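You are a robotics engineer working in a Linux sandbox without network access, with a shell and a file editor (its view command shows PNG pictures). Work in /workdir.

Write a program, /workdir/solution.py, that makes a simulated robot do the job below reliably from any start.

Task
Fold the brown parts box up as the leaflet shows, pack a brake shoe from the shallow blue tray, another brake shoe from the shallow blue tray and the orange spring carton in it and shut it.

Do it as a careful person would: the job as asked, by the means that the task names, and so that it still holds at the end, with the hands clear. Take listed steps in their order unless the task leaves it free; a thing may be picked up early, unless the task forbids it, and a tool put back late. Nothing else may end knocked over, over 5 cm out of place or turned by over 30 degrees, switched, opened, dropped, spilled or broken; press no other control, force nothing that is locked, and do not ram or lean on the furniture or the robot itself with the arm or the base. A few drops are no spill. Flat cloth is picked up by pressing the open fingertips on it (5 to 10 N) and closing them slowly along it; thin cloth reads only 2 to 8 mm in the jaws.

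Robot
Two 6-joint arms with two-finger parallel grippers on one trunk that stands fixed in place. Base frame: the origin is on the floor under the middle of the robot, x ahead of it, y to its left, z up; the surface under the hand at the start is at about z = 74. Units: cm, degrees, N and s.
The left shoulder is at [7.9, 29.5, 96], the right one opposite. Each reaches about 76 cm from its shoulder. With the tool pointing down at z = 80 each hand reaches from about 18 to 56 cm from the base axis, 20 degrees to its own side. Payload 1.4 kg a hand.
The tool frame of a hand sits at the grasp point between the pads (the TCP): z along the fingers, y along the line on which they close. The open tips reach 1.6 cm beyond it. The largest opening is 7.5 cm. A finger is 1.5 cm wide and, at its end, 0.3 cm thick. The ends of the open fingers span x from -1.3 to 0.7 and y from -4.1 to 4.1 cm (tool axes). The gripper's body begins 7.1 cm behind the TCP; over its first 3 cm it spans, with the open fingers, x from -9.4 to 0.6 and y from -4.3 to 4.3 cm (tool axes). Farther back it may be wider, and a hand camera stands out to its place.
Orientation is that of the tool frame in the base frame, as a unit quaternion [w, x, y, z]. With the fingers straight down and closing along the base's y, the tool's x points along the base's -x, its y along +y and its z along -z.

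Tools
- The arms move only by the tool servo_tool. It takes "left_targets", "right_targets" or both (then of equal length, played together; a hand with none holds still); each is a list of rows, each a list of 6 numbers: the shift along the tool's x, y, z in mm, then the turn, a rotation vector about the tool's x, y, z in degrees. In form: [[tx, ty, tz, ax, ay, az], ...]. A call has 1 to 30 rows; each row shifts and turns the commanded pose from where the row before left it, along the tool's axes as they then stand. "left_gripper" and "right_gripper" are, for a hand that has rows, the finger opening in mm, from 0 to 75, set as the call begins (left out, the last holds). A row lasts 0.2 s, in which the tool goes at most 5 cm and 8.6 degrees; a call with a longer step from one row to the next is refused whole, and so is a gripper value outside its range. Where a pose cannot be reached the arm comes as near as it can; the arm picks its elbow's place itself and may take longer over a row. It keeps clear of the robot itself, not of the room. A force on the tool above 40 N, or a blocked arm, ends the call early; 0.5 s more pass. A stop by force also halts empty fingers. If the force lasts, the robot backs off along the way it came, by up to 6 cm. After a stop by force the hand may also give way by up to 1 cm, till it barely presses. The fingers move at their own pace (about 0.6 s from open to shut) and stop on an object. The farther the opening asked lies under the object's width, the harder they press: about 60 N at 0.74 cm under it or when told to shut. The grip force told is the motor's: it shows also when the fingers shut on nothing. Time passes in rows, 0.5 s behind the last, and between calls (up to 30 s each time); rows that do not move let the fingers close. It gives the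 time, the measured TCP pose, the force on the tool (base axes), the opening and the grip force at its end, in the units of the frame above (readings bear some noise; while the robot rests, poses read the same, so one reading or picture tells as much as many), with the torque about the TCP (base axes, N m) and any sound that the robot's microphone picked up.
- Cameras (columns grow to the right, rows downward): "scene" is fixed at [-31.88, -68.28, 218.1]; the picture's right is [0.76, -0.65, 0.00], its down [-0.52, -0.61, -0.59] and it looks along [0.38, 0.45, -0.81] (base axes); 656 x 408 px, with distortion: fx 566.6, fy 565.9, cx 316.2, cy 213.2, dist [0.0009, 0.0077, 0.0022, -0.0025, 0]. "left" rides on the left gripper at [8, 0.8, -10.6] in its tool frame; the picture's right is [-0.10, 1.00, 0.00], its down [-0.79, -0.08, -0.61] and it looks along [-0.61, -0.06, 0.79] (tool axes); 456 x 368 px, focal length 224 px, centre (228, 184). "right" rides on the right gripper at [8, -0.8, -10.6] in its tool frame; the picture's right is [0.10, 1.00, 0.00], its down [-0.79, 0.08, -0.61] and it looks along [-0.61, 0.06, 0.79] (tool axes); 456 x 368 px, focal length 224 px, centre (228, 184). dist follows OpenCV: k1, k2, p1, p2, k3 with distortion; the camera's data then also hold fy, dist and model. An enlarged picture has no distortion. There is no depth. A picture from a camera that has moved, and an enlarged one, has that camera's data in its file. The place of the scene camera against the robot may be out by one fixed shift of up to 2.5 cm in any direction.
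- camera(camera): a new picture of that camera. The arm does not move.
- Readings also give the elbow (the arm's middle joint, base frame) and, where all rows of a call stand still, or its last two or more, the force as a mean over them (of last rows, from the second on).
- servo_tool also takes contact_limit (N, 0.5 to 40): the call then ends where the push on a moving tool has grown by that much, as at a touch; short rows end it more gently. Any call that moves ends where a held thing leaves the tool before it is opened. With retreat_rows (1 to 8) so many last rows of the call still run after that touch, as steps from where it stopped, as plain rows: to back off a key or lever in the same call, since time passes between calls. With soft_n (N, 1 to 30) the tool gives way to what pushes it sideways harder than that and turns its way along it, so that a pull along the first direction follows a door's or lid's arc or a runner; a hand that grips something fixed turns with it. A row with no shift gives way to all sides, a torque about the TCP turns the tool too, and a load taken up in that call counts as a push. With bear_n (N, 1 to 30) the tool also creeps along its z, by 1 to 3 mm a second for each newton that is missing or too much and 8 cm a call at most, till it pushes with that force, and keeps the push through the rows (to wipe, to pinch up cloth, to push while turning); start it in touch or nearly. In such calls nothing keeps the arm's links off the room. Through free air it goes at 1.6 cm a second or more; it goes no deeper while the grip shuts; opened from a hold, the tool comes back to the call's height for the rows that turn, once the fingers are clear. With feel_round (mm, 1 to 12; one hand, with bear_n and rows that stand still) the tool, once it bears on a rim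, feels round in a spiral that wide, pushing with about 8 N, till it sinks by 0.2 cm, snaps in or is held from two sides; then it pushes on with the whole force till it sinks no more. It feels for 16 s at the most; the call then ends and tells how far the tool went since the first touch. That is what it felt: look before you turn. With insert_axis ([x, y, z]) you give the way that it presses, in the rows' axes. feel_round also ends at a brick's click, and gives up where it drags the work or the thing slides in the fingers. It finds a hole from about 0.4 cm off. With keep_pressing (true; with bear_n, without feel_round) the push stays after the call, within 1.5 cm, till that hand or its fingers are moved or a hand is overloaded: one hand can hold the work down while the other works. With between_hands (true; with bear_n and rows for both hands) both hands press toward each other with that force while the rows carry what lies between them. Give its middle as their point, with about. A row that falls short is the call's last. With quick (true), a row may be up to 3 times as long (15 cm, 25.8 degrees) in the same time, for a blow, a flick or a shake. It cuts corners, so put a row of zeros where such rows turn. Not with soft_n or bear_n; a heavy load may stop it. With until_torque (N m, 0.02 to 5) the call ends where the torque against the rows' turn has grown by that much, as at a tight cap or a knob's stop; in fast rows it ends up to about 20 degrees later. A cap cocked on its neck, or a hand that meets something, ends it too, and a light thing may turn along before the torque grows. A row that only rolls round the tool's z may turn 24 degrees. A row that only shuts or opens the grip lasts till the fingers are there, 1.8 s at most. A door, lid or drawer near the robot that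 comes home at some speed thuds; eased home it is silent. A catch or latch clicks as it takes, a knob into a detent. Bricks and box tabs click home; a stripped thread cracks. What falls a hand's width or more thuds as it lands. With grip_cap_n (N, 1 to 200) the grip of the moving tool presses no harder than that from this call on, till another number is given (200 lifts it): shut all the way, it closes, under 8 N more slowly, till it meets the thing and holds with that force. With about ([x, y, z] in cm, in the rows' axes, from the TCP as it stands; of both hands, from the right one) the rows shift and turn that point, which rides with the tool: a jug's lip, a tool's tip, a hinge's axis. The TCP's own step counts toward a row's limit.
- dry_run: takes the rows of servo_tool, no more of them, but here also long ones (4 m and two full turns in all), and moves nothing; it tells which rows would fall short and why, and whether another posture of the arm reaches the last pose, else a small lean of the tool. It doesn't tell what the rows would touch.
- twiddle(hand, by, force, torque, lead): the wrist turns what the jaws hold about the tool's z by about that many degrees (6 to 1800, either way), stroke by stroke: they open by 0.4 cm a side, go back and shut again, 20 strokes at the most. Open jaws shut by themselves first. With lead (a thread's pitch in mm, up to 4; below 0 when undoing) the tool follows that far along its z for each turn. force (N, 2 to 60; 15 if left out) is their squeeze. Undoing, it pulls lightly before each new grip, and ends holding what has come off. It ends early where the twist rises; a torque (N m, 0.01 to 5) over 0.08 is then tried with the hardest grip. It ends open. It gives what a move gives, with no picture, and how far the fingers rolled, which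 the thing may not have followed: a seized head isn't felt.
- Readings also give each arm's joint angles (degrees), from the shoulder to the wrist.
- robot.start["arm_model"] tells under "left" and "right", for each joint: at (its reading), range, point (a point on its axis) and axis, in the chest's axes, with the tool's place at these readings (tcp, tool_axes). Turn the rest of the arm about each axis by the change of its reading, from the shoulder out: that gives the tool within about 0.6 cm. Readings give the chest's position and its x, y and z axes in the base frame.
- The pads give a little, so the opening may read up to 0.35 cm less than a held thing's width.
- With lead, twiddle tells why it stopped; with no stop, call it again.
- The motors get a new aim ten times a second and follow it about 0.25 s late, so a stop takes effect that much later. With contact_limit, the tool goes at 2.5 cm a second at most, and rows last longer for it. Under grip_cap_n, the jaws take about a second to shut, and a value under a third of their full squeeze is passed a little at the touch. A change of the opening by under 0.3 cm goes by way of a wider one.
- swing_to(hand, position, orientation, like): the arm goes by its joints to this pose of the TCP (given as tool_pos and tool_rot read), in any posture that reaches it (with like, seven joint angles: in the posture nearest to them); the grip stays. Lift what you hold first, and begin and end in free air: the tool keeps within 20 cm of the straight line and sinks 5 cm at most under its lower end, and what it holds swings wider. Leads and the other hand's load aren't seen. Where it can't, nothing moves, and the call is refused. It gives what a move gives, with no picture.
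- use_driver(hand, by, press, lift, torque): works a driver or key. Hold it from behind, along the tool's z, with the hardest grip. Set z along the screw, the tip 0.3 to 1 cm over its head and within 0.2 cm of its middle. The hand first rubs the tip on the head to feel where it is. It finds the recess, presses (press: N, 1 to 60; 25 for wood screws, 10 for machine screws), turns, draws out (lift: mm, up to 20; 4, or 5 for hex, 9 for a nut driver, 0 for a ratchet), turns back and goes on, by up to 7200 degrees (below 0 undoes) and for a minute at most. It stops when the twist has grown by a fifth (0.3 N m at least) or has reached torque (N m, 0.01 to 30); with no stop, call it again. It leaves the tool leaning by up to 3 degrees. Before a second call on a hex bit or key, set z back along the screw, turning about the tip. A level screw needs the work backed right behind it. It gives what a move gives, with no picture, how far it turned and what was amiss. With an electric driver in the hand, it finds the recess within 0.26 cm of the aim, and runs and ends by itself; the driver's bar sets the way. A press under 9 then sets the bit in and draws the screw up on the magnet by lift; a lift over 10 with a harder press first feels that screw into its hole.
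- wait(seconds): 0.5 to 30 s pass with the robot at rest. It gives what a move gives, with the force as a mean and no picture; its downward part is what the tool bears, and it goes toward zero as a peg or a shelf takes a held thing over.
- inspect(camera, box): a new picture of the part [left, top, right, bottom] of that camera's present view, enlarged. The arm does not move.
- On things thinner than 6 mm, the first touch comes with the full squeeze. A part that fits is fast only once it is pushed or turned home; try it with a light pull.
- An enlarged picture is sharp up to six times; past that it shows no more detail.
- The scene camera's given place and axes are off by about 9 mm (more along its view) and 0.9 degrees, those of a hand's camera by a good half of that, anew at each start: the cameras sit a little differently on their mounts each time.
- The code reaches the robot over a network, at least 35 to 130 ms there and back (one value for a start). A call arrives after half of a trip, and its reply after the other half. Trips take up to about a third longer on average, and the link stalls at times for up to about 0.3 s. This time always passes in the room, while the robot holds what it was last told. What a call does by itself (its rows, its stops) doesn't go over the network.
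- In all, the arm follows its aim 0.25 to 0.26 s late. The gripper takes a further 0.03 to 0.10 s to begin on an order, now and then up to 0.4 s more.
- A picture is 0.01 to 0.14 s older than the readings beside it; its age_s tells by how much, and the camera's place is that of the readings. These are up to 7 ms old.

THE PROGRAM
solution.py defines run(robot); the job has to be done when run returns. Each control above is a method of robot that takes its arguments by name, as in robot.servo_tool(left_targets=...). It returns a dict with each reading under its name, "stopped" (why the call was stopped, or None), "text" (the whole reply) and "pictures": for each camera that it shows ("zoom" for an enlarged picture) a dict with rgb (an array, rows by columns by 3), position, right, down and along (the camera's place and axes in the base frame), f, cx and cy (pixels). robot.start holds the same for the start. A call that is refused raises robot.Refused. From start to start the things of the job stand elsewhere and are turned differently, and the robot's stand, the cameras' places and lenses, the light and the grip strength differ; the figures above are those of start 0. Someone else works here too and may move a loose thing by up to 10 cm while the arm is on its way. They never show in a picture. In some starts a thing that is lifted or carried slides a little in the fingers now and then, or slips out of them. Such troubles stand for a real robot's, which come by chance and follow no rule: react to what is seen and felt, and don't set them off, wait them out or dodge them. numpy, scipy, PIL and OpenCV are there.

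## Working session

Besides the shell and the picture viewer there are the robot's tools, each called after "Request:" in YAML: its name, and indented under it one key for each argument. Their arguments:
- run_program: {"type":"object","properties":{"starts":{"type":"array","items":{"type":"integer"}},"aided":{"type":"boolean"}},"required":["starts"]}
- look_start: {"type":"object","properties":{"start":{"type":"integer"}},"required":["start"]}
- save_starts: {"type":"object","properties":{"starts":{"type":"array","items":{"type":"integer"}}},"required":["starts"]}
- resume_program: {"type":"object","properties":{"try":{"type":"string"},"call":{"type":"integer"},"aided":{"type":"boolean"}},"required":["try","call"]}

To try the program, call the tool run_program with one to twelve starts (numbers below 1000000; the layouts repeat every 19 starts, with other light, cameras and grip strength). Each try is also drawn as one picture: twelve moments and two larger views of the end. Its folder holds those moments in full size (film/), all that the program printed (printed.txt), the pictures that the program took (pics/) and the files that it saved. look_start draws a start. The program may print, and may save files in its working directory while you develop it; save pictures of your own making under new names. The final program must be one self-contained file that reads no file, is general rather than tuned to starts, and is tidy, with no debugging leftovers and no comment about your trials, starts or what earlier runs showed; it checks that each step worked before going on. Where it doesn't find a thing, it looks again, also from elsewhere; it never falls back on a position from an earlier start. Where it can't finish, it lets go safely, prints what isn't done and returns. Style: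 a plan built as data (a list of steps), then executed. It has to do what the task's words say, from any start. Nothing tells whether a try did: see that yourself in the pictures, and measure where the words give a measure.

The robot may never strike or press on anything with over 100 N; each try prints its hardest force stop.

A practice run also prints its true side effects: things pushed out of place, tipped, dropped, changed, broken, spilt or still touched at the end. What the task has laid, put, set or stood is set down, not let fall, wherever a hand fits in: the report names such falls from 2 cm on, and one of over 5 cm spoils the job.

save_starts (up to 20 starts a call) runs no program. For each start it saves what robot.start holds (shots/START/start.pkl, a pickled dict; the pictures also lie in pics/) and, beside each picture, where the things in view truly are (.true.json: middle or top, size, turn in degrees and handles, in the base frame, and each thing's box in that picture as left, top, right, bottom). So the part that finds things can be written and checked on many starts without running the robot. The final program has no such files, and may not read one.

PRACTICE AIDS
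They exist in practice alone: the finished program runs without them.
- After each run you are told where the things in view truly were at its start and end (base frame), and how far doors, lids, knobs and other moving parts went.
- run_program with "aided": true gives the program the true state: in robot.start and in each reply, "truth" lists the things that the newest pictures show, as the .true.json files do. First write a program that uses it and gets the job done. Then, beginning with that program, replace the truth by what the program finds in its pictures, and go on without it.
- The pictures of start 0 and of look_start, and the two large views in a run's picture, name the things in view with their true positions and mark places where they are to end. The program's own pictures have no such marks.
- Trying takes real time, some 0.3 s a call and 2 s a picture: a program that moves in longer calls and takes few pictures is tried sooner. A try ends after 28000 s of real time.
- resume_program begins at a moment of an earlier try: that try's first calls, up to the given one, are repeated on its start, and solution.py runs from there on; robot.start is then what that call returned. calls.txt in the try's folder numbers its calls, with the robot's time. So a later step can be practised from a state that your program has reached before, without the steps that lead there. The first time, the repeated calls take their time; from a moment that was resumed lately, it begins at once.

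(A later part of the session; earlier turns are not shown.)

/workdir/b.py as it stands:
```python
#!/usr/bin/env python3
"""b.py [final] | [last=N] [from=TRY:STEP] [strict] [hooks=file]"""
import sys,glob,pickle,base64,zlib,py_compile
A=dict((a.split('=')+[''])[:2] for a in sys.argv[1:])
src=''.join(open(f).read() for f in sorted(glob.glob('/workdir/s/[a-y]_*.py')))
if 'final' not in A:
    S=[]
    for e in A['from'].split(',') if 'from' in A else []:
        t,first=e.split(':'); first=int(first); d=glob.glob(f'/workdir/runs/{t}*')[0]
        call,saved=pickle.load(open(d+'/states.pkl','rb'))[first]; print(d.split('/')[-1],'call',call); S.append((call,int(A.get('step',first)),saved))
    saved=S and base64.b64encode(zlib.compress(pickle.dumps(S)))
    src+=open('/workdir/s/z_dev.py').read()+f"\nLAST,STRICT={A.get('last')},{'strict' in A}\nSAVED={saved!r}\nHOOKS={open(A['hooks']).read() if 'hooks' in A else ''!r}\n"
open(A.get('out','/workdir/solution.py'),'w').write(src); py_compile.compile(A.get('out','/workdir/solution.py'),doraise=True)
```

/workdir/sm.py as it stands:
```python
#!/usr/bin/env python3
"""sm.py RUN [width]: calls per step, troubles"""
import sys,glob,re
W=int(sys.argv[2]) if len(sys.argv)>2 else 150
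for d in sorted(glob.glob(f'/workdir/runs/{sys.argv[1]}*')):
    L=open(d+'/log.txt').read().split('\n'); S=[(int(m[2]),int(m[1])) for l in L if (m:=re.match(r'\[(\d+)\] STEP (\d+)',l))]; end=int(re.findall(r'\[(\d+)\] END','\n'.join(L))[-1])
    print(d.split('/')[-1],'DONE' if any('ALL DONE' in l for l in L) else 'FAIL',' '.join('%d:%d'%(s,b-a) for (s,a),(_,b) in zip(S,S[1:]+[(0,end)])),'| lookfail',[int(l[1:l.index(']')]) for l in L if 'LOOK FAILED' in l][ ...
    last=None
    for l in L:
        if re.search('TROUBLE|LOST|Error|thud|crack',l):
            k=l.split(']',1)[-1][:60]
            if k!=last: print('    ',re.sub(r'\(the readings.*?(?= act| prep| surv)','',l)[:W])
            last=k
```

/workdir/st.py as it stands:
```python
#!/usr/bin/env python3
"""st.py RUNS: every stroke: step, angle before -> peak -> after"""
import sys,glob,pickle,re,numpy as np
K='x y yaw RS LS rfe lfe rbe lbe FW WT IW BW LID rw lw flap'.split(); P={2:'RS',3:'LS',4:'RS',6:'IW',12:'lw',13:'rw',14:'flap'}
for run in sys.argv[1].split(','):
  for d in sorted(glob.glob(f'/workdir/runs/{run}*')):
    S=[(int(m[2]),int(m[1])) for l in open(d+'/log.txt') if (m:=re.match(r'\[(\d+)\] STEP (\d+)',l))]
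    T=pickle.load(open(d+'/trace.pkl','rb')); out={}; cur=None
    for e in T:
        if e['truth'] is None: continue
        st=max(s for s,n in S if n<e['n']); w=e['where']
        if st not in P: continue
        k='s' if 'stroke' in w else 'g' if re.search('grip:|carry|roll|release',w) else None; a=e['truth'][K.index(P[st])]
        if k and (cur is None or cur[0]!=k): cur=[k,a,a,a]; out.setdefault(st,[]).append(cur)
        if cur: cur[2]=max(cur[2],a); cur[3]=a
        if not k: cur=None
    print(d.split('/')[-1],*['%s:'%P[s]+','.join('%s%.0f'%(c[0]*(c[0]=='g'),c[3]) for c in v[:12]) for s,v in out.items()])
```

```bash
cd /workdir; cp -r s s_103; ./sm.py 103 | cut -c1-260; ./st.py 103
```

```text
103_start109 DONE 0:5 1:25 2:44 3:56 4:33 5:22 6:17 7:14 8:9 9:20 10:26 11:41 12:60 13:56 14:31 15:29 16:21 17:21 18:21 19:35 | lookfail []
103_start121 DONE 0:5 1:25 2:44 3:67 4:42 5:20 6:17 7:14 8:9 9:20 10:26 11:41 12:69 13:73 14:31 15:29 16:21 17:25 18:21 19:35 | lookfail []
     [104] TROUBLE the left arm was halted: stopped in row 3 (left hand): the force on the tool passed its limit at 40 N  act:1144>stroke:1046>move:277 [36
103_start123 DONE 0:5 1:25 2:43 3:70 4:42 5:20 6:17 7:14 8:9 9:20 10:26 11:41 12:81 13:95 14:31 15:27 16:21 17:21 18:21 19:35 | lookfail []
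     [471] TROUBLE the left arm was halted: stopped in row 6 (left hand): the force on the tool passed its limit at 40 N  act:1144>stroke:1045>move:277 [36
103_start125 DONE 0:5 1:23 2:0 3:104 4:44 5:22 6:17 7:14 8:9 9:20 10:26 11:44 12:57 13:44 14:31 15:27 16:21 17:23 18:23 19:35 | lookfail []
103_start126 DONE 0:5 1:23 2:47 3:56 4:42 5:22 6:17 7:13 8:9 9:20 10:26 11:41 12:57 13:44 14:31 15:27 16:22 17:24 18:21 19:35 | lookfail []
103_start127 DONE 0:5 1:23 2:61 3:72 4:30 5:22 6:17 7:13 8:9 9:20 10:26 11:44 12:57 13:61 14:31 15:29 16:41 17:21 18:21 19:35 | lookfail []
103_start128 DONE 0:5 1:25 2:44 3:58 4:30 5:20 6:17 7:14 8:9 9:20 10:26 11:44 12:71 13:44 14:31 15:35 16:21 17:21 18:21 19:35 | lookfail []
103_start129 DONE 0:5 1:23 2:43 3:86 4:30 5:20 6:17 7:14 8:9 9:20 10:26 11:44 12:74 13:58 14:31 15:29 16:21 17:31 18:21 19:35 | lookfail []
103_start130 DONE 0:5 1:23 2:47 3:58 4:30 5:22 6:17 7:14 8:9 9:20 10:26 11:44 12:57 13:56 14:31 15:27 16:21 17:21 18:21 19:35 | lookfail []
103_start131 DONE 0:5 1:25 2:44 3:56 4:42 5:20 6:17 7:14 8:9 9:20 10:26 11:41 12:69 13:70 14:31 15:27 16:21 17:21 18:21 19:35 | lookfail []
103_start142 DONE 0:5 1:25 2:57 3:97 4:50 5:20 6:17 7:14 8:9 9:20 10:26 11:41 12:69 13:70 14:31 15:27 16:23 17:21 18:38 19:35 | lookfail [366, 598]
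     [129] TROUBLE the left arm was halted: stopped in row 8 (left hand): the force on the tool passed its limit at 40 N  act:1144>stroke:1042>move:277 [38
     [197] TROUBLE the left arm was halted: stopped in row 10 (left hand): the force on the tool passed its limit at 40 N  act:1144>stroke:1042>move:277 [3
103_start143 DONE 0:5 1:25 2:57 3:75 4:42 5:22 6:17 7:14 8:10 9:20 10:26 11:44 12:114 13:70 14:31 15:29 16:23 17:23 18:21 19:35 | lookfail []
103_start109 RS:25,44,g50 LS:23,42,g63,g89 RS:47,g89 IW:20 lw:g0,25,44,g89 rw:26,46,g64,g91 flap:26,46
103_start121 RS:25,45,g50 LS:24,43,g64,g89 RS:50,g63,g89 IW:21 lw:g0,24,44,g64,g90 rw:17,39,50,g64,g90 flap:24,45
103_start123 RS:22,42,g49 LS:6,29,44,g65,g89 RS:50,g64,g89 IW:21 lw:g0,24,45,g64,g89,g89 rw:2,2,27,49,g64,g90 flap:25,45
103_start125 LS:6,27,27,39,49,g64,g89 RS:25,45,g89 IW:20 lw:g0,25,45,g90 rw:24,45,g90 flap:26,46
103_start126 RS:23,42,g50 LS:24,44,g63,g89 RS:49,g64,g89 IW:20 lw:g0,25,44,g89 rw:26,46,g90 flap:26,45
103_start127 RS:12,34,49,g50 LS:0,0,24,43,g89 RS:50,g89 IW:20 lw:g0,23,41,g89 rw:18,40,50,g90 flap:26,44
103_start128 RS:23,42,g49 LS:24,27,45,g89 RS:49,g90 IW:20 lw:g0,7,32,46,g90 rw:27,44,g90 flap:24,44
103_start129 RS:23,43,g50 LS:0,0,9,33,46,g89 RS:50,g88 IW:20 lw:g0,20,37,51,g90 rw:17,38,50,g90 flap:27,46
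103_start130 RS:21,43,g49 LS:6,32,46,g88 RS:50,g89 IW:21 lw:g0,26,44,g90 rw:27,46,g63,g89 flap:27,47
103_start131 RS:24,44,g49 LS:23,44,g63,g89 RS:49,g64,g89 IW:21 lw:g0,25,44,g64,g90 rw:12,34,51,g64,g91 flap:26,47
103_start142 RS:12,36,48,g48 LS:7,31,34,48,g64,g89 RS:46,g63,g89 IW:21 lw:g0,25,45,g64,g89 rw:10,33,47,g64,g90 flap:26,47
103_start143 RS:6,30,49,g50 LS:8,32,48,g64,g89 RS:50,g64,g89 IW:20 lw:g0,0,0,12,36,52,g65,g90 rw:14,37,52,g64,g90 flap:24,46
```

```bash
cd /workdir; for s in 127 129 142; do echo == $s; sed -n '/STEP 16/,$p' runs/103_start$s/log.txt | cut -c1-150; done; grep -h END runs/103_*/log.txt | cut -c1-200
```

```text
== 127
[520] STEP 16 pack a brake shoe t=1035/1246
[522]   part 0.88 [ 39.9 -14.4 252. ] e[ 0.7 -0.6 -4. ]
[524]   part 0.78 [ 40.1 -14.2 254. ] e[ 0.9 -0.4 -2. ]
[529]    opening 2.1
[532]   look [34.3 14.7 -2.7] e[ 0.8 -0.3 -0.3] IW=96(+4) flap=56(+5) q1.00,0.96,80
[538]    brought 8 [30.1 14.4]
[540]   look [34.6 14.7 -3.2] e[ 1.1 -0.3 -1. ] IW=96(+4) flap=56(+5) q1.00,0.84,75
[541]   part 0.77 [ 29.9  13.6 262. ] e[ 1.  -0.8 -5. ]
[543]   part 0.76 [ 30.1  14.  266. ] e[ 1.2 -0.4 -1. ]
[545]   part 0.75 [ 29.9  13.6 262. ] e[ 1.  -0.8 -5. ]
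[550]    opening 2.03
[552]   look [34.5 14.6 -3. ] e[ 1.  -0.4 -0.6] IW=96(+4) flap=56(+5) q1.00,0.97,87
[558]    brought 12 [30.2 14.3]
[560]   look [34.6 14.8 -3.2] e[ 1.1 -0.2 -0.9] IW=96(+4) flap=56(+5) q1.00,0.91,72
[561]   part 0.76 [ 30.1  14.1 270. ] e[ 1.1 -0.6 -3. ]
[561] STEP 17 pack another brake shoe t=1101/1319
[563]   part 0.85 [ 49.3 -15.6 264. ] e[ 0.6 -0.4  1. ]
[565]   part 0.85 [ 49.7 -15.8 264. ] e[ 1.  -0.6  1. ]
[570]    opening 2.05
[573]   look [34.5 14.9 -3.7] e[ 1.  -0.1 -1.3] IW=96(+4) flap=56(+5) q1.00,0.98,82
[579]    brought 16 [35.3 14.3]
[581]   look [34.6 14.7 -3.1] e[ 1.1 -0.3 -0.8] IW=96(+4) flap=56(+5) q0.99,0.97,56
[582]   part 0.71 [ 35.2  13.4 262. ] e[ 1.2 -0.8 -5. ]
[582] STEP 18 pack the spring carton t=1137/1345
[584]   part 0.75 [ 29.5 -12.  258. ] e[ 1.  -0.2  2. ]
[586]   part 0.73 [ 29.3 -12.  256. ] e[ 0.8 -0.2  0. ]
[591]    opening 3.89
[594]   look [34.5 14.9 -3.1] e[ 1.  -0.1 -0.7] IW=96(+4) flap=56(+5) q1.00,0.99,88
[600]    brought 28 [39.7 17.1]
[602]   look [34.6 14.8 -2.8] e[ 1.2 -0.2 -0.6] IW=96(+4) flap=56(+5) q1.00,0.88,67
[603]   part 0.84 [ 39.8  17.1 268. ] e[ 1.4 -0.1  1. ]
[603] STEP 19 shut the lid t=1174/1374
[637]   look [34.4 14.2 -4. ] e[ 1.  -0.3 -0.7] rbe=82(-8) lbe=82(-7) BW=89(+2) LID=97(+2) flap=84 q0.99,0.99,563
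[637] ALL DONE
[638] END [33.4 14.5 -3.3] t0 RS=90 LS=90 rfe=90 lfe=90 rbe?=90 lbe?=90 FW=89 WT=86 IW=93 BW=88 LID=94 rw?=90 lw=89 flap?=85 t=1238/1435
== 129
[529] STEP 16 pack a brake shoe t=1078/1315
[531]   part 0.90 [ 30.7 -18.  178. ] e[-0.1 -0.5 -3. ]
[533]   part 0.76 [ 30.9 -18.  180. ] e[ 0.1 -0.5 -1. ]
[538]    opening 2.07
[541]   look [34.2 14.4 -3.4] e[ 0.7 -0.6 -1.6] q1.00,0.98,85
[547]    brought 8 [30.  14.2]
[549]   look [34.4 14.5 -3.9] e[ 0.9 -0.5 -2.1] q1.00,0.85,72
[550]   part 0.78 [ 30.   13.9 268. ] e[ 1.  -0.6 -1. ]
[550] STEP 17 pack another brake shoe t=1119/1352
[552]   part 0.52 None 
[554]   part 0.42 None 
[556]   part 0.00 None 
[558]   part 0.30 None 
[560]   part 0.15 None 
[562]   part 0.91 [ 31.8 -27.4 188. ] e[-0.  -0.5  0. ]
[564]   part 0.76 [ 31.8 -27.4 188. ] e[-0.  -0.5  0. ]
[569]    opening 2.04
[572]   look [34.4 14.6 -4.1] e[ 0.9 -0.4 -2.3] q1.00,0.96,82
[578]    brought 16 [35. 14.]
[580]   look [34.5 14.5 -3.7] e[ 1.  -0.5 -1.7] q1.00,0.96,55
[581]   part 0.75 [ 34.9  13.3 264. ] e[ 1.  -0.9 -3. ]
[581] STEP 18 pack the spring carton t=1170/1391
[583]   part 0.63 [30.5 -7.  -6. ] e[ 0.6 -0.4 -7. ]
[585]   part 0.68 [ 30.3  -7.  178. ] e[ 0.4 -0.4 -3. ]
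[590]    opening 3.95
[593]   look [34.4 14.5 -3.4] e[ 0.9 -0.5 -1.4] q1.00,0.99,86
[599]    brought 24 [39.5 16.2]
[601]   look [34.5 14.6 -3.5] e[ 1.  -0.4 -1.5] q1.00,0.88,65
[602]   part 0.82 [ 39.6  16.5 266. ] e[ 1.1 -0.5 -2. ]
[602] STEP 19 shut the lid t=1208/1421
[636]   look [34.3 14.1 -4.2] e[ 0.8 -0.7 -1.6] rbe=82(-8) lbe=82(-7) BW=90(+2) LID=96(+2) flap=84 q0.99,0.97,578
[636] ALL DONE
[637] END [33.5 14.8 -2.6] t0 RS=90 LS=90 rfe=90 lfe=90 rbe?=89 lbe?=90 FW=90 WT=84 IW=95 BW=88 LID=94 rw?=90 lw=89 flap?=85 t=1274/1483
== 142
[578] STEP 16 pack a brake shoe t=1178/1402
[580]   part 0.87 [ 36.1 -13.6 270. ] e[-1.1 -0.2 -2. ]
[582]   part 0.79 [ 36.3 -13.4 272. ] e[-0.9  0.   0. ]
[587]    opening 2.05
[590]   look [34.3 14.5 -2.9] e[-1.2  0.  -0.3] flap=57(+5) q1.00,0.80,74
[596]    brought 8 [30.1 14.2]
[598]   LOOK FAILED [34.3 14.5 -2.9] e[-1.2  0.  -0.3] flap=57(+5) q1.00,0.51,73
[600]   look [34.5 14.5 -3.2] e[-1.  -0.  -0.6] flap=56(+5) q1.00,0.64,170
[601]   part 0.79 [ 30.1  13.6 266. ] e[-0.8 -0.2  0. ]
[601] STEP 17 pack another brake shoe t=1220/1436
[603]   part 0.75 [ 45.5 -12.6 276. ] e[-1.1 -0.4 -3. ]
[605]   part 0.80 [ 45.7 -12.  280. ] e[-0.9  0.2  1. ]
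[610]    opening 2.03
[613]   look [34.5 14.6 -3.4] e[-1.   0.1 -0.8] flap=56(+5) q1.00,0.88,79
[619]    brought 16 [35.2 14.1]
[621]   look [34.6 14.5 -3. ] e[-0.9  0.  -0.4] flap=56(+5) q1.00,0.60,60
[622]   part 0.73 [ 35.1  12.8 262. ] e[-0.9 -0.5 -4. ]
[622] STEP 18 pack the spring carton t=1260/1468
[624]   part 0.17 None 
[626]   part 0.00 None 
[628]   part 0.00 None 
[630]   part 0.77 [ 25.3 -14.4 272. ] e[-1.   0.1  0. ]
[632]   part 0.74 [ 25.3 -14.4 274. ] e[-1.   0.1  2. ]
[639]    opening 6.85
[641]   part 0.73 [ 31.7 -11.9 282. ] e[-0.9  0.1  4. ]
[643]   part 0.77 [ 31.3 -11.7 278. ] e[-1.3  0.3  0. ]
[648]    opening 3.91
[651]   look [34.4 14.6 -2.6] e[-1.1  0.1 -0. ] flap=56(+5) q1.00,0.98,94
[657]    brought 28 [39.5 16.9]
[659]   look [34.6 14.6 -2.6] e[-0.9  0.1 -0. ] rw=91 flap=56(+5) q1.00,0.72,63
[660]   part 0.81 [ 39.3  16.4 268. ] e[-0.8  0.1  1. ]
[660] STEP 19 shut the lid t=1333/1523
[694]   look [34.5 14.1 -3.3] e[-1.   0.1 -0.1] rbe=83(-6) lbe=82(-8) WT=84(+3) BW=89 LID=93(-2) flap=86 q0.99,1.00,533
[694] ALL DONE
[695] END [35.5 14.  -3.2] t0 RS=90 LS=90 rfe=90 lfe=90 rbe?=90 lbe?=90 FW=90 WT=81 IW=98 BW=88 LID=94 rw?=90 lw=89 flap?=85 t=1400/1612
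[586] END [35.2 13.5 -4.1] t0 RS=90 LS=90 rfe?=90 lfe=90 rbe?=89 lbe?=90 FW=90 WT=82 IW=97 BW=88 LID=94 rw?=90 lw?=89 flap?=85 t=1181/1479
[634] END [34.4 14.2 -2.9] t0 RS=90 LS=90 rfe?=90 lfe=90 rbe?=90 lbe?=90 FW=90 WT=87 IW=93 BW=88 LID=94 rw?=90 lw=90 flap?=84 t=1260/1471
[664] END [35.5 13.5 -3.7] t0 RS=90 LS=90 rfe?=90 lfe=90 rbe?=90 lbe?=90 FW=90 WT=82 IW=98 BW=88 LID=94 rw?=90 lw=89 flap?=84 t=1317/1643
[589] END [35.1 14.4  3. ] t0 RS=90 LS=90 rfe?=90 lfe=90 rbe?=90 lbe?=90 FW=90 WT=83 IW=96 BW=88 LID=94 rw?=89 lw=88 flap?=85 t=1195/1402
[582] END [33.8 14.3 -3.2] t0 RS=90 LS=90 rfe?=90 lfe=90 rbe?=90 lbe?=90 FW=90 WT=83 IW=96 BW=88 LID=94 rw?=90 lw=89 flap?=86 t=1181/1472
[638] END [33.4 14.5 -3.3] t0 RS=90 LS=90 rfe=90 lfe=90 rbe?=90 lbe?=90 FW=89 WT=86 IW=93 BW=88 LID=94 rw?=90 lw=89 flap?=85 t=1238/1435
[591] END [35.5 13.5 -3.8] t0 RS=90 LS=90 rfe?=90 lfe=90 rbe?=90 lbe?=90 FW=90 WT=80 IW=99 BW=88 LID=94 rw?=90 lw=89 flap?=86 t=1192/1403
[637] END [33.5 14.8 -2.6] t0 RS=90 LS=90 rfe=90 lfe=90 rbe?=89 lbe?=90 FW=90 WT=84 IW=95 BW=88 LID=94 rw?=90 lw=89 flap?=85 t=1274/1483
[584] END [35.  14.1 -3.5] t0 RS=90 LS=90 rfe=90 lfe=90 rbe?=90 lbe?=90 FW=90 WT=83 IW=96 BW=88 LID=94 rw?=89 lw=89 flap?=85 t=1167/1463
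[614] END [34.8 13.6 -3.8] t0 RS=90 LS=90 rfe?=90 lfe=90 rbe?=89 lbe?=90 FW=90 WT=81 IW=98 BW=88 LID=94 rw?=91 lw=89 flap?=85 t=1208/1427
[695] END [35.5 14.  -3.2] t0 RS=90 LS=90 rfe=90 lfe=90 rbe?=90 lbe?=90 FW=90 WT=81 IW=98 BW=88 LID=94 rw?=90 lw=89 flap?=85 t=1400/1612
[703] END [35.3 14.  -3. ] t0 RS=90 LS=90 rfe=90 lfe=90 rbe?=90 lbe?=90 FW=90 WT=85 IW=94 BW=88 LID=94 rw?=90 lw?=89 flap?=85 t=1407/1676
```

View /workdir/runs/103_start142/film.png

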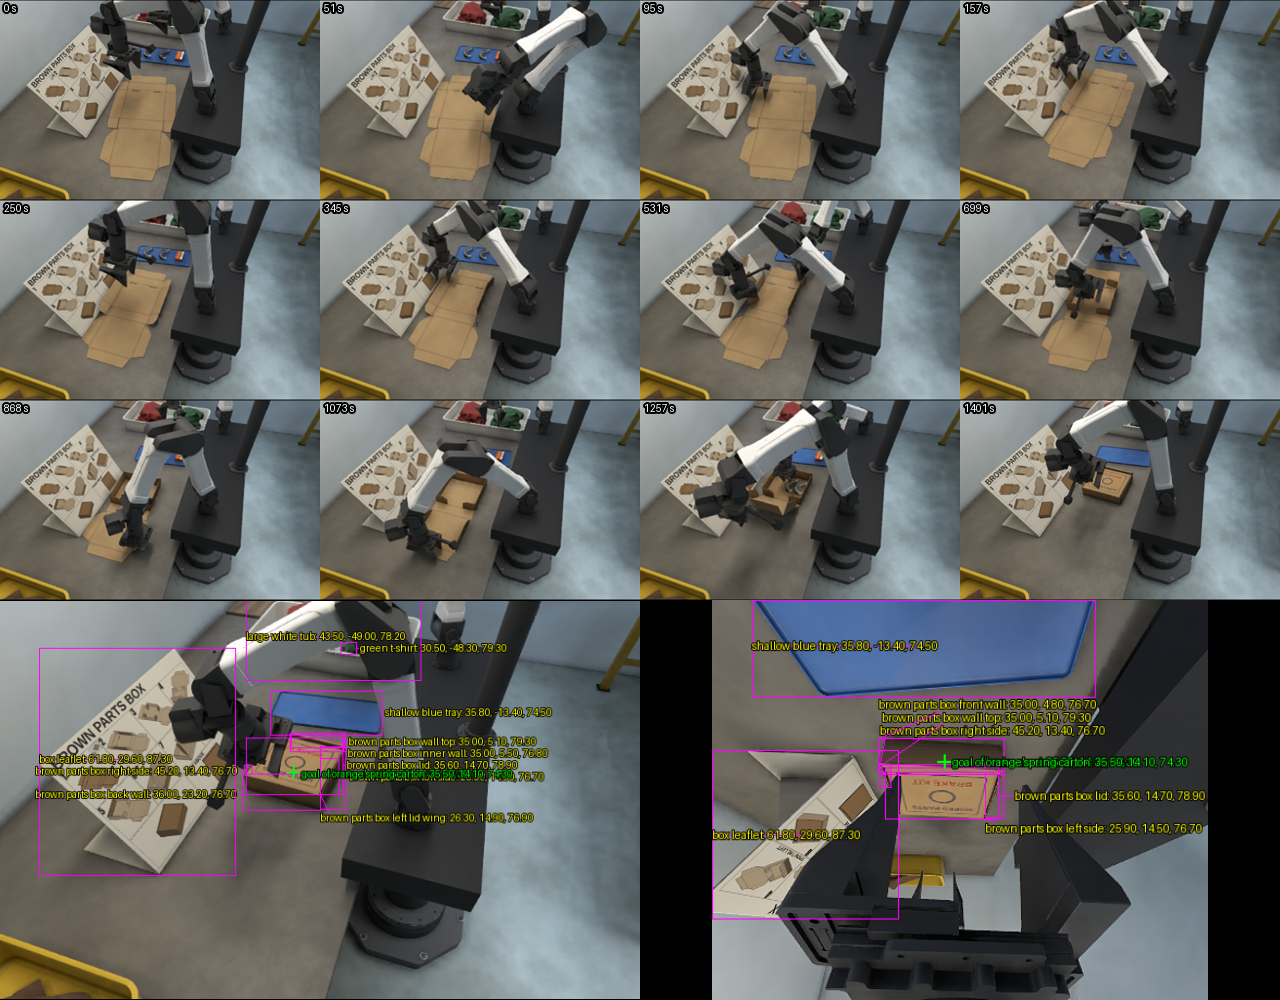

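```bash
cd /workdir; cat s/a_geom.py s/c_box.py
```

```text
"""Folds the parts box, packs two brake shoes and the spring carton into it and shuts it.

A model of the box is fitted to what the hands' cameras show. The steps of PLAN work from that model,
and each is checked by sight or by feel before the next begins. Units: cm, degrees, N and s.
"""
import contextlib
import functools
import itertools
import math
import re
from typing import NamedTuple

import cv2
import numpy as np
from scipy import spatial
from scipy.spatial.transform import Rotation

X, Y, UP = np.eye(3)
ZERO = np.zeros(3)
TABLE = 74.0


class Trouble(Exception):
    """A move or a step did not go as planned."""


# ---------------------------------------------------------------- geometry

def sin(degrees):
    return math.sin(math.radians(degrees))


def cos(degrees):
    return math.cos(math.radians(degrees))


def unit(v):
    v = np.asarray(v, float)
    return v / np.linalg.norm(v)


def from_rotvec(degrees):
    return cv2.Rodrigues(np.radians(np.asarray(degrees, float)))[0]


def rotvec(matrix):
    return np.degrees(Rotation.from_matrix(matrix).as_rotvec())


def rot(axis, degrees):
    return from_rotvec(unit(axis) * degrees)


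def axes_from(z, x):
    """Tool axes with the fingers along z and the camera's side as near to x as can be."""
    z = unit(z)
    x = unit(np.asarray(x, float) - z * np.dot(x, z))
    return np.column_stack([x, np.cross(z, x), z])


# ---------------------------------------------------------------- kinematics

JOINT_RANGE = np.array([[-148, 173], [-88, 118], [2, 175], [-88, 88], [2, 178], [-118, 118]], float)
STIFFNESS = np.array([1.4, 1.4, 1.4, 0.175, 0.175, 0.175])    # N m a degree
FRICTION_LAG = np.array([0.12, 0.28, 0.28, 0.25, 0.25, 0.12])  # degrees
FLEX = np.array([0, 0.05, 0.01, 0.32, 0.59, 0])                # unread degrees a N m
PLAY = np.array([0, 0.05, 0.28, 0.14, 0.05, 0.31])             # unread degrees
TRUNK_LEAN = from_rotvec([-0.03, -1.07, -0.2])
TRUNK_SHIFT = np.array([-0.07, 0, -0.17])
UPPER_ARM, FOREARM, ELBOW_BEND = 26.4, 25.224, math.atan2(6, 24.5)
SHELF = (16.75, 43, 80.2, 85.6)  # the shelf that bears the arms: front, half width, bottom, top

# The hand's shape, in the tool's frame.
TIP = np.array([-0.15, 0, 1.6])
CUBE = np.array(list(itertools.product((-1, 1), repeat=3)))
FINGER = np.array([(0.6, 0, 1.6), (0.6, 0.3, 1.6), (-0.9, 0, 1.6), (-0.9, 0.3, 1.6), (0.6, 0, -5.5), (0.6, 2.6, -4.8),
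                   (-9.4, 0, -5.2), (-9.4, 2.8, -5.2), (0.6, 2.8, -7.3)])
PALM = CUBE * (5.05, 4.8, 1.8) + (-4.35, 0, -7.2)
WRIST = CUBE * (3.3, 3.3, 7) + (-4.4, 0, -14)
CAMERA = CUBE * (5, 2.5, 2.5) + (5.5, 0, -11.5)
HAND = np.vstack([PALM, WRIST, CAMERA])
# What the robot keeps clear of itself: middles and radii; y counts in half openings of the jaws.
BALLS = np.array([(8.2, 0, -12, 1.8), (-3.8, 0, -17, 2.7), (-7.5, 0, -7.9, 3.9), (-1.7, 0, -7.1, 3.7)]
                 + [(x, side, z, radius) for side in (1, -1)
                    for x, z, radius in ((-7.5, -7.9, 3.4), (-1.7, -7.1, 3.2), (-0.55, -2.9, 1.8), (0, 1, 0.6))])


def arm_base(side):
    return np.array([6.0, 30.0 * side, 96.0])


def joints_for(side, position, axes):
    """The joint angles of a tool pose, and how far (cm) the arm is from being stretched out."""
    wrist = position - 4.40 * axes[:, 0] - 16.62 * axes[:, 2] - arm_base(side)
    yaw = math.atan2(wrist[1], wrist[0])
    out, across = np.array([math.cos(yaw), math.sin(yaw), 0]), np.array([-math.sin(yaw), math.cos(yaw), 0])
    z = axes[:, 2]
    pitch = math.atan2(z @ out, z[2]) % (2 * math.pi)
    link = out * math.sin(pitch) + UP * math.cos(pitch)
    normal = out * math.cos(pitch) - UP * math.sin(pitch)
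    sway = math.asin(np.clip(z @ across, -1, 1))
    roll = math.atan2(axes[:, 0] @ np.cross(z, normal), axes[:, 0] @ normal)
    end = wrist - 7.41 * link
    ahead, above = end @ out - 2.0, end[2]
    span = math.hypot(ahead, above)
    bend = math.acos(np.clip((span ** 2 - UPPER_ARM ** 2 - FOREARM ** 2) / (2 * UPPER_ARM * FOREARM), -1, 1))
    shoulder = math.atan2(ahead, above) - math.atan2(FOREARM * math.sin(bend), UPPER_ARM + FOREARM * math.cos(bend))
    elbow = bend + ELBOW_BEND
    q = np.degrees([-side * yaw, shoulder, elbow, pitch - shoulder - elbow, math.pi / 2 + side * sway, -side * roll])
    return q, UPPER_ARM + FOREARM - span


class Chain:
    """An arm at given joint angles."""

    def __init__(self, side, q):
        yaw, shoulder, elbow, nod, sway, roll = np.radians(
            [-side * q[0], q[1], q[2], q[3], side * (q[4] - 90), -side * q[5]])
        out, across = np.array([math.cos(yaw), math.sin(yaw), 0]), np.array([-math.sin(yaw), math.cos(yaw), 0])

        def lean(angle):
            return out * math.sin(angle) + UP * math.cos(angle)

        link, normal = lean(shoulder + elbow + nod), lean(shoulder + elbow + nod + math.pi / 2)
        z = link * math.cos(sway) + across * math.sin(sway)
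        x = normal * math.cos(roll) + np.cross(z, normal) * math.sin(roll)
        p = np.cumsum([arm_base(side), 2.0 * out, UPPER_ARM * lean(shoulder),
                       FOREARM * lean(shoulder + elbow - ELBOW_BEND), 7.41 * link, ZERO], axis=0)
        self.side, self.points = side, p
        self.hinges = np.array([-side * UP, across, across, across, -side * normal, -side * z])
        self.position = p[5] + 4.40 * x + 16.62 * z
        self.axes = np.column_stack([x, np.cross(z, x), z])
        self.masses = [(1.15, (p[1] + p[2]) / 2), (0.69, p[2] + 0.73 * (p[3] - p[2])),
                       (0.46, p[3] + 6 * link - 4 * normal), (0.37, p[5]), (0.95, p[5] + 7 * z + 0.5 * x)]

    def torques(self, aim):
        """The joint torques (N m) that make the tool push and twist as `aim` asks."""
        levers = self.position + self.axes @ aim.at - self.points
        return np.cross(self.hinges, levers) @ aim.force / 100 + self.hinges @ aim.twist

    def clearance(self, opening):
        """How far the hand and wrist are from the robot's shelf and shoulder."""
        middles = np.vstack([self.position + BALLS[:, :3] * (1, opening / 2, 1) @ self.axes.T, self.points[3]])
        x, y, z = middles.T
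        beyond = np.array([x - SHELF[0], np.abs(y) - SHELF[1], np.maximum(SHELF[2] - z, z - SHELF[3])])
        shelf = np.linalg.norm(np.maximum(beyond, 0), axis=0) + np.minimum(beyond.max(axis=0), 0)
        shoulder = np.linalg.norm(middles - arm_base(self.side), axis=1) - 7
        return np.min(np.minimum(shelf, shoulder) - np.append(BALLS[:, 3], 4.2))

    def weight(self):
        torque = np.zeros(6)
        for count, (mass, centre) in enumerate(self.masses, 2):
            lever, hinge = centre - self.points[:count], self.hinges[:count]
            torque[:count] += 0.0981 * mass * (lever[:, 0] * hinge[:, 1] - lever[:, 1] * hinge[:, 0])
        return torque


# ---------------------------------------------------------------- the box

def mirrored(points):
    return [(-u, v) for u, v in points[::-1]]


def symmetric(points):
    return points + mirrored(points)


# The blank's frame: u toward the right side, v toward the lid, w up from the table.
CARD = 0.3
SIDE = [(9.65, -8.83), (14.75, -8.83), (14.75, 8.83), (9.65, 8.83)]
FRONT_EAR = [(9.97, -8.83), (9.97, -14.74), (13.55, -14.74), (14.55, -12.78), (14.55, -8.83)]
BACK_EAR = [(14.55, 8.83), (14.55, 12.63), (13.55, 14.6), (9.97, 14.6), (9.97, 8.83)]
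WING = [(9.25, 14.88), (10.08, 15.05), (10.93, 15.63), (11.78, 16.56), (12.63, 17.88),
        (13.48, 19.58), (13.48, 29.2), (9.25, 30.85)]
SLOT = [(3.48, -8.72), (7.13, -8.72), (7.13, -8.25), (3.48, -8.25)]


class Panel(NamedTuple):
    parent: str
    crease: tuple  # the middle of its crease
    out: tuple     # the way from the crease to its free edge
    outline: list


PANELS = {
    'base': Panel('', (0, 0), (0, 0), symmetric([(9.65, -9.15), (9.65, 9.15)])),
    'right side': Panel('base', (9.65, 0), (1, 0), SIDE),
    'left side': Panel('base', (-9.65, 0), (-1, 0), mirrored(SIDE)),
    'right front ear': Panel('right side', (12.26, -8.83), (0, -1), FRONT_EAR),
    'left front ear': Panel('left side', (-12.26, -8.83), (0, -1), mirrored(FRONT_EAR)),
    'right back ear': Panel('right side', (12.26, 8.83), (0, 1), BACK_EAR),
    'left back ear': Panel('left side', (-12.26, 8.83), (0, 1), mirrored(BACK_EAR)),
    'front wall': Panel('base', (0, -9.15), (0, -1), symmetric([(9.8, -14.26), (9.8, -9.65), (9.65, -9.15)])),
    'wall top': Panel('front wall', (0, -14.26), (0, -1), symmetric([(9.35, -14.93), (9.35, -14.26)])),
    'inner wall': Panel('wall top', (0, -14.93), (0, -1), symmetric(
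        [(3.55, -19.77), (3.75, -20.07), (6.85, -20.07), (7.05, -19.77), (9.05, -19.77), (9.35, -14.93)])),
    'back wall': Panel('base', (0, 9.15), (0, 1), symmetric([(9.65, 9.15), (9.65, 14.26)])),
    'lid': Panel('back wall', (0, 14.26), (0, 1), symmetric([(9.25, 14.26), (9.25, 31.58)])),
    'right lid wing': Panel('lid', (9.25, 22.9), (1, 0), WING),
    'left lid wing': Panel('lid', (-9.25, 22.9), (-1, 0), mirrored(WING)),
    'lid flap': Panel('lid', (0, 31.58), (0, 1), symmetric([(8.7, 31.58), (7.55, 35.8)])),
}
POSE = ('x', 'y', 'yaw')
STATE = POSE + tuple(PANELS)[1:]
FOLD_RANGE = np.array([(-50 if 'ear' in name else -1, {'wall top': 96, 'inner wall': 126, 'lid': 97}.get(name, 91))
                       for name in STATE[3:]])
# Angles in which the walls come to rest when they are let go part of the way.
RESTING = ([dict(zip(('front wall', 'wall top', 'inner wall'), angles))
            for angles in ((3, 0, 22), (45, 1, 22), (50, 2, 42), (52, 8, 72), (52, 45, 70), (89, 84, 96))]
           + [dict(zip(('back wall', 'lid', 'lid flap'), angles))
              for angles in ((1, 0, 50), (37, 1, 52), (49, 25, 52), (49, 50, 55), (49, 50, 10), (88, 93, 86))])
SET = 0.59  # the share of its deepest fold that a crease keeps when it was held there


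def possible(values):
    """The values, with every fold within its range."""
    return np.concatenate([values[:3], np.clip(values[3:len(STATE)], *FOLD_RANGE.T), values[len(STATE):]])


def lineage(name):
    return [name] + lineage(PANELS[name].parent) if name else []


class Blank:
    """The flat blank as a map of its panels, and points along their rims."""
    SCALE, CORNER, SPACING = 25, np.array([-15.2, -20.6]), 0.5

    def __init__(self):
        self.map = np.full((57 * self.SCALE, 31 * self.SCALE), 255, np.uint8)
        shapes = [(index, panel.outline, index) for index, panel in enumerate(PANELS.values())]
        shapes += [(0, SLOT, 255), (0, mirrored(SLOT), 255)]
        for _, outline, label in shapes:
            corners = ((np.array(outline) - self.CORNER) * self.SCALE - 0.5) * 16
            cv2.fillPoly(self.map, [corners.astype(np.int32)], label, shift=4)
        rims = []
        for index, outline, _ in shapes:
            for start, end in zip(np.array(outline), np.roll(outline, -1, axis=0)):
                count = int(np.linalg.norm(end - start) / self.SPACING)
                for share in (np.arange(count) + 0.5) / max(count, 1):
                    point = np.append(start + (end - start) * share, CARD / 2)
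                    out = np.cross(np.append(unit(end - start), 0), UP)
                    rims.append((index, point, -out if self.panel_at(point + 0.1 * out) == index else out))
        self.owner, self.points, self.outs = map(np.array, zip(*rims))
        self.cut = self.panel_at(self.points + 0.1 * self.outs) == 255
        self.moves = np.array([[key in POSE or key in lineage(name) for key in STATE] for name in PANELS])[self.owner]
        self.solids = [np.array([(u, v, w) for u, v in panel.outline for w in (0, CARD)]) for panel in PANELS.values()]

    def panel_at(self, points):
        cells = np.clip((points[..., :2] - self.CORNER) * self.SCALE, 0, np.array(self.map.shape[::-1]) - 1).astype(int)
        return self.map[cells[..., 1], cells[..., 0]]


BLANK = Blank()


class Shape:
    """The box in space for given values of STATE."""

    def __init__(self, values):
        placed = {'base': (rot(UP, values[2]), np.array([values[0], values[1], TABLE]))}
        hinges = [(UP, placed['base'][1])]
        for name, angle in zip(STATE[3:], values[3:]):
            panel = PANELS[name]
            turn, shift = placed[panel.parent]
            axis, pivot = np.array([panel.out[1], -panel.out[0], 0.0]), np.array([*panel.crease, CARD / 2])
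            folded = turn @ from_rotvec(axis * angle)
            placed[name] = folded, shift + (turn - folded) @ pivot
            hinges.append((turn @ axis, shift + turn @ pivot))
        self.turns, self.shifts = map(np.array, zip(*placed.values()))
        self.axes, self.pivots = map(np.array, zip(*hinges))
        turns = self.turns[BLANK.owner]
        self.points = np.einsum('nij,nj->ni', turns, BLANK.points) + self.shifts[BLANK.owner]
        self.outs, self.normals = np.einsum('nij,nj->ni', turns, BLANK.outs), turns[:, :, 2]

    def solids(self):
        return [solid @ turn.T + shift for solid, turn, shift in zip(BLANK.solids, self.turns, self.shifts)]

    def reach(self, origin, rays):
        """How far each ray gets before it meets a panel, as a multiple of its length."""
        starts = np.einsum('pji,pj->pi', self.turns, origin - self.shifts)[:, None]
        ways = rays @ self.turns
        lengths = (CARD / 2 - starts[..., 2]) / (ways[..., 2] + 1e-9)
        met = BLANK.panel_at(starts + ways * lengths[..., None]) == np.arange(len(PANELS))[:, None]
        return np.where(met & (lengths > 0), lengths, np.inf).min(axis=0)

    def slopes(self, which, gradients):
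        """How far the rim points `which` move along their `gradients` for a change in each value."""
        turning = np.cross(self.points[which], gradients) @ self.axes.T - gradients @ np.cross(self.axes, self.pivots).T
        return np.column_stack([gradients[:, :2], np.radians(turning)]) * BLANK.moves[which]


class Box:
    """Where the box is believed to lie, how far each crease is folded, and what may have changed since the last look."""

    def __init__(self):
        self.values = np.zeros(len(STATE))
        self.doubts = np.zeros(len(STATE))
        self.loose = np.ones(len(STATE))

    def __getitem__(self, key):
        return self.values[STATE.index(key)]

    def expect(self, key, value, doubt):
        self.values[STATE.index(key)], self.doubts[STATE.index(key)] = value, doubt

    def expect_all(self, values, doubt):
        for key, value in values.items():
            self.expect(key, value, doubt)

    def doubt(self, keys, doubt):
        self.expect_all({key: self[key] for key in keys}, doubt)

    def lock(self, angles):
        for key, angle in angles.items():
            self.values[STATE.index(key)], self.loose[STATE.index(key)] = angle, 0

    def height(self):
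        return Shape(self.values).points[:, 2].max() - TABLE

    def way(self, uvw):
        return rot(UP, self['yaw']) @ np.asarray(uvw, float)

    def place(self, uvw):
        return np.array([self['x'], self['y'], TABLE]) + self.way(uvw)

    def local(self, point):
        return rot(UP, -self['yaw']) @ (point - self.place(ZERO))

    def aim(self, uvw, z, x, at=TIP, force=ZERO):
        return Aim(self.place(uvw), axes_from(self.way(z), self.way(x)), np.asarray(at, float), self.way(force))
```

```bash
cd /workdir; python3 fake.py "[3]" | tail -2; ./b.py final; python3 -m py_compile solution.py && wc -l solution.py; grep -n "truth\|pickle\|open(\|spy" solution.py; tail -12 solution.py; md5sum solution.py
```

```text
3 467 10 91 91 8 92 92 
1827 solution.py
            troubled = bench.found_x is not None
    return False


def run(robot):
    bench = Bench(robot)
    for index, (what, kind, settings) in enumerate(PLAN):
        if not carry_out(bench, what, kind(bench, **settings)):
            bench.let_go()
            print('Not done: ' + '; '.join(step[0] for step in PLAN[index:]))
            return
    print('The box is folded, packed and shut.')
c4a6436a099597a88622c8a60731cd31  solution.py
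```

Request:
run_program:
  starts: [144,145,146,147,148,149,150,151,152,153,161,162]

```text
start 144: the program ran to its end; ended at 1189 s after 606 calls; force stops 0; side effects: none; picture: runs/104_start144/film.png
truly, at the start (base frame, cm): brown parts box middle [45.2, 24.9, 74.1], turned 31.0 degrees; brake shoe middle [47.0, -11.4, 75.4], turned -106.0 degrees; brown parts box inside top [45.1, 25.0, 74.3], turned 31.0 degrees; brake shoe middle [56.3, -13.4, 75.4], turned -99.0 degrees; orange spring carton middle [37.7, -9.4, 75.4], turned -106.0 degrees; green t-shirt middle [45.6, -48.3, 79.3], its own corners (two of the hem, then the upper outer ends) [[52.1, -47.4, 74.6], [50.9, -44.8, 74.5], [54.2, -48.4, 74.5], [47.7, -37.6, 79.8]], the middle of its top edge [42.3, -44.6, 84.7], 11% lying open; brown parts box left back ear middle [28.7, 28.5, 74.1], turned to 0.0 degrees (shut 90.0, open 0.0); brown parts box left side middle [34.8, 18.5, 74.1], turned to 0.0 degrees (shut 90.0, open 0.0); brown parts box back wall middle [39.1, 34.9, 74.1], turned to -0.0 degrees (shut 90.0, open 0.0); brown parts box left lid wing middle [23.5, 38.9, 74.1], turned to 0.0 degrees (shut 90.0, open 0.0); brown parts box left front ear middle [40.9, 8.5, 74.1], turned to -0.0 degrees (shut 90.0, open 0.0); brown parts box lid middle [33.2, 44.4, 74.1], turned to -0.0 degrees (shut 90.0, open 0.0); brown parts box front wall middle [51.3, 14.9, 74.1], turned to -0.0 degrees (shut 90.0, open 0.0); brown parts box wall top middle [52.8, 12.4, 74.1], turned to -0.0 degrees (shut 90.0, open 0.0); brown parts box right back ear middle [49.5, 41.2, 74.1], turned to 0.0 degrees (shut 90.0, open 0.0); brown parts box right side middle [55.6, 31.2, 74.1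], turned to 0.0 degrees (shut 90.0, open 0.0)
truly, at the end (base frame, cm): brown parts box middle [37.1, 13.6, 74.1], turned -3.0 degrees; brown parts box inside top [37.1, 13.8, 74.3], turned -3.0 degrees; brown parts box back wall middle [37.6, 22.8, 76.7], turned to 87.8 degrees (shut 90.0, open 0.0); brown parts box lid middle [37.2, 14.3, 78.9], turned to 94.3 degrees (shut 90.0, open 0.0); brown parts box left lid wing middle [28.0, 14.5, 76.9], turned to 89.7 degrees (shut 90.0, open 0.0); brown parts box right side middle [46.8, 13.1, 76.7], turned to 89.6 degrees (shut 90.0, open 0.0); brown parts box left side middle [27.5, 14.1, 76.7], turned to 89.6 degrees (shut 90.0, open 0.0); brown parts box wall top middle [36.7, 4.8, 79.3], turned to 82.0 degrees (shut 90.0, open 0.0); brown parts box left front ear middle [30.0, 5.1, 76.7], turned to 89.6 degrees (shut 90.0, open 0.0); brown parts box front wall middle [36.7, 4.4, 76.7], turned to 89.5 degrees (shut 90.0, open 0.0); shallow blue tray middle [47.1, -11.4, 74.5], turned -102.0 degrees; brown parts box inner wall middle [36.7, 5.1, 76.8], turned to 97.1 degrees (shut 90.0, open 0.0); brown parts box lid flap middle [36.7, 5.6, 76.5], turned to 85.5 degrees (shut 90.0, open 0.0); green t-shirt middle [45.6, -48.3, 79.3], its own corners (two of the hem, then the upper outer ends) [[52.1, -47.4, 74.6], [50.9, -44.8, 74.5], [54.2, -48.4, 74.5], [47.7, -37.6, 79.8]], the middle of its top edge [42.3, -44.6, 84.7], 11% lying open; box leaflet middle [79.3, 27.6, 87.3], turned -102.0 degrees
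truly, parts that move: brown parts box left back ear turns from 90 (shut) to 0 (open) degrees: 0 at the start, -38.6 to 147.2 on the way, 89.9 at the end; brown parts box left side turns from 90 (shut) to 0 (open) degrees: 0 at the start, 0 to 150.5 on the way, 89.6 at the end; brown parts box back wall turns from 90 (shut) to 0 (open) degrees: -0 at the start, -1.6 to 90.5 on the way, 87.8 at the end; brown parts box left lid wing turns from 90 (shut) to 0 (open) degrees: 0 at the start, 0 to 151.7 on the way, 89.7 at the end; brown parts box left front ear turns from 90 (shut) to 0 (open) degrees: -0 at the start, -38.1 to 134.4 on the way, 89.6 at the end; brown parts box lid turns from 90 (shut) to 0 (open) degrees: -0 at the start, -0.7 to 94.3 on the way, 94.3 at the end; brown parts box front wall turns from 90 (shut) to 0 (open) degrees: -0 at the start, -2.2 to 90.6 on the way, 89.5 at the end; brown parts box wall top turns from 90 (shut) to 0 (open) degrees: -0 at the start, -0.7 to 82.8 on the way, 82 at the end
The box is folded, packed and shut.

start 145: the program ran to its end; ended at 1195 s after 605 calls; force stops 0; side effects: none; picture: runs/104_start145/film.png
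truly, at the start (base frame, cm): brown parts box middle [33.1, 17.9, 74.1], turned -4.0 degrees; brake shoe middle [37.2, -21.4, 75.4], turned 109.0 degrees; brown parts box inside top [33.1, 18.1, 74.3], turned -4.0 degrees; brake shoe middle [46.3, -18.7, 75.4], turned 102.0 degrees; orange spring carton middle [55.4, -16.1, 75.4], turned 102.0 degrees; brown parts box front wall middle [32.4, 6.2, 74.1], turned to -0.0 degrees (shut 90.0, open 0.0); brown parts box wall top middle [32.2, 3.3, 74.1], turned to -0.0 degrees (shut 90.0, open 0.0); brown parts box inner wall middle [32.0, 0.5, 74.1], turned to -0.0 degrees (shut 90.0, open 0.0); brown parts box left front ear middle [20.2, 7.0, 74.1], turned to -0.0 degrees (shut 90.0, open 0.0); brown parts box left side middle [20.9, 18.7, 74.1], turned to 0.0 degrees (shut 90.0, open 0.0); brown parts box right front ear middle [44.5, 5.4, 74.1], turned to -0.0 degrees (shut 90.0, open 0.0); brown parts box right side middle [45.3, 17.1, 74.1], turned to 0.0 degrees (shut 90.0, open 0.0); brown parts box back wall middle [33.9, 29.6, 74.1], turned to -0.0 degrees (shut 90.0, open 0.0); shallow blue tray middle [46.3, -18.7, 74.5], turned 106.0 degrees; brown parts box left back ear middle [21.7, 30.4, 74.1], turned to 0.0 degrees (shut 90.0, open 0.0); brown parts box right back ear middle [46.1, 28.8, 74.1], turned to 0.0 degrees (shut 90.0, open 0.0)
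truly, at the end (base frame, cm): brown parts box middle [34.0, 14.6, 74.1], turned -3.0 degrees; brown parts box inside top [34.0, 14.7, 74.3], turned -3.0 degrees; brown parts box back wall middle [34.5, 23.8, 76.7], turned to 87.6 degrees (shut 90.0, open 0.0); brown parts box lid middle [34.1, 15.3, 78.9], turned to 94.5 degrees (shut 90.0, open 0.0); brown parts box left lid wing middle [24.8, 15.5, 76.9], turned to 88.0 degrees (shut 90.0, open 0.0); brown parts box right side middle [43.7, 14.0, 76.7], turned to 89.6 degrees (shut 90.0, open 0.0); brown parts box left side middle [24.4, 15.1, 76.7], turned to 89.6 degrees (shut 90.0, open 0.0); brown parts box wall top middle [33.5, 5.7, 79.3], turned to 85.0 degrees (shut 90.0, open 0.0); shallow blue tray middle [46.3, -18.7, 74.5], turned 106.0 degrees; brown parts box front wall middle [33.5, 5.4, 76.7], turned to 89.5 degrees (shut 90.0, open 0.0); brown parts box inner wall middle [33.6, 6.1, 76.8], turned to 94.2 degrees (shut 90.0, open 0.0); brown parts box left front ear middle [26.8, 6.1, 76.7], turned to 89.6 degrees (shut 90.0, open 0.0); box leaflet middle [68.2, 20.9, 87.3], turned -79.0 degrees; green t-shirt middle [35.5, -53.3, 79.3], its own corners (two of the hem, then the upper outer ends) [[42.1, -52.4, 74.6], [40.9, -49.8, 74.5], [44.2, -53.5, 74.5], [37.7, -42.7, 79.8]], the middle of its top edge [32.3, -49.6, 84.7], 11% lying open
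truly, parts that move: brown parts box front wall turns from 90 (shut) to 0 (open) degrees: -0 at the start, -4.5 to 90.6 on the way, 89.5 at the end; brown parts box wall top turns from 90 (shut) to 0 (open) degrees: -0 at the start, -0.6 to 85.9 on the way, 85 at the end; brown parts box inner wall turns from 90 (shut) to 0 (open) degrees: -0 at the start, -0 to 124.8 on the way, 94.2 at the end; brown parts box left front ear turns from 90 (shut) to 0 (open) degrees: -0 at the start, -36.5 to 132.8 on the way, 89.6 at the end; brown parts box left side turns from 90 (shut) to 0 (open) degrees: 0 at the start, 0 to 150.1 on the way, 89.6 at the end; brown parts box right front ear turns from 90 (shut) to 0 (open) degrees: -0 at the start, -48.3 to 144.1 on the way, 89.6 at the end; brown parts box right side turns from 90 (shut) to 0 (open) degrees: 0 at the start, 0 to 153.2 on the way, 89.6 at the end; brown parts box back wall turns from 90 (shut) to 0 (open) degrees: -0 at the start, -1.9 to 90.5 on the way, 87.6 at the end
The box is folded, packed and shut.

start 146: the program ran to its end; ended at 1262 s after 634 calls; force stops 0; side effects: none; picture: runs/104_start146/film.png
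truly, at the start (base frame, cm): brown parts box middle [28.9, 23.2, 74.1], turned -20.0 degrees; brake shoe middle [47.2, -15.0, 75.4], turned -97.0 degrees; brown parts box inside top [28.9, 23.3, 74.3], turned -20.0 degrees; brake shoe middle [37.8, -13.4, 75.4], turned -104.0 degrees; orange spring carton middle [28.5, -11.8, 75.4], turned -104.0 degrees; brown parts box front wall middle [24.9, 12.2, 74.1], turned to -0.0 degrees (shut 90.0, open 0.0); brown parts box wall top middle [23.9, 9.5, 74.1], turned to -0.0 degrees (shut 90.0, open 0.0); brown parts box right front ear middle [36.3, 8.0, 74.1], turned to -0.0 degrees (shut 90.0, open 0.0); brown parts box inner wall middle [22.9, 6.8, 74.1], turned to -0.0 degrees (shut 90.0, open 0.0); shallow blue tray middle [37.9, -13.4, 74.5], turned -100.0 degrees; brown parts box right side middle [40.4, 19.0, 74.1], turned to 0.0 degrees (shut 90.0, open 0.0); brown parts box left side middle [17.4, 27.4, 74.1], turned to 0.0 degrees (shut 90.0, open 0.0); brown parts box back wall middle [32.9, 34.2, 74.1], turned to -0.0 degrees (shut 90.0, open 0.0); brown parts box right back ear middle [44.4, 30.0, 74.1], turned to 0.0 degrees (shut 90.0, open 0.0); brown parts box left back ear middle [21.4, 38.3, 74.1], turned to 0.0 degrees (shut 90.0, open 0.0); brown parts box lid middle [36.8, 44.7, 74.1], turned to 0.0 degrees (shut 90.0, open 0.0)
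truly, at the end (base frame, cm): brown parts box middle [33.2, 14.1, 74.1], turned -4.0 degrees; brown parts box inside top [33.2, 14.3, 74.3], turned -4.0 degrees; brown parts box back wall middle [33.8, 23.4, 76.7], turned to 88.0 degrees (shut 90.0, open 0.0); brown parts box lid middle [33.3, 14.8, 78.9], turned to 94.1 degrees (shut 90.0, open 0.0); shallow blue tray middle [37.9, -13.4, 74.5], turned -100.0 degrees; brown parts box left lid wing middle [24.0, 15.1, 76.9], turned to 88.9 degrees (shut 90.0, open 0.0); brown parts box right side middle [42.9, 13.5, 76.7], turned to 89.6 degrees (shut 90.0, open 0.0); brown parts box left side middle [23.6, 14.7, 76.7], turned to 89.6 degrees (shut 90.0, open 0.0); brown parts box wall top middle [32.6, 5.3, 79.3], turned to 86.2 degrees (shut 90.0, open 0.0); brown parts box front wall middle [32.6, 5.0, 76.7], turned to 89.5 degrees (shut 90.0, open 0.0); brown parts box inner wall middle [32.7, 5.7, 76.8], turned to 93.0 degrees (shut 90.0, open 0.0); brown parts box left front ear middle [25.9, 5.7, 76.7], turned to 89.6 degrees (shut 90.0, open 0.0); brown parts box right front ear middle [39.4, 4.9, 76.7], turned to 89.6 degrees (shut 90.0, open 0.0); box leaflet middle [65.7, 25.0, 87.3], turned -96.0 degrees; green t-shirt middle [30.6, -48.3, 79.3], its own corners (two of the hem, then the upper outer ends) [[37.1, -47.4, 74.6], [35.9, -44.8, 74.5], [39.2, -48.5, 74.5], [32.7, -37.6, 79.8]], the middle of its top edge [27.3, -44.6, 84.7], 11% lying open; large white tub middle [43.5, -49.0, 78.2], turned -90.0 degrees
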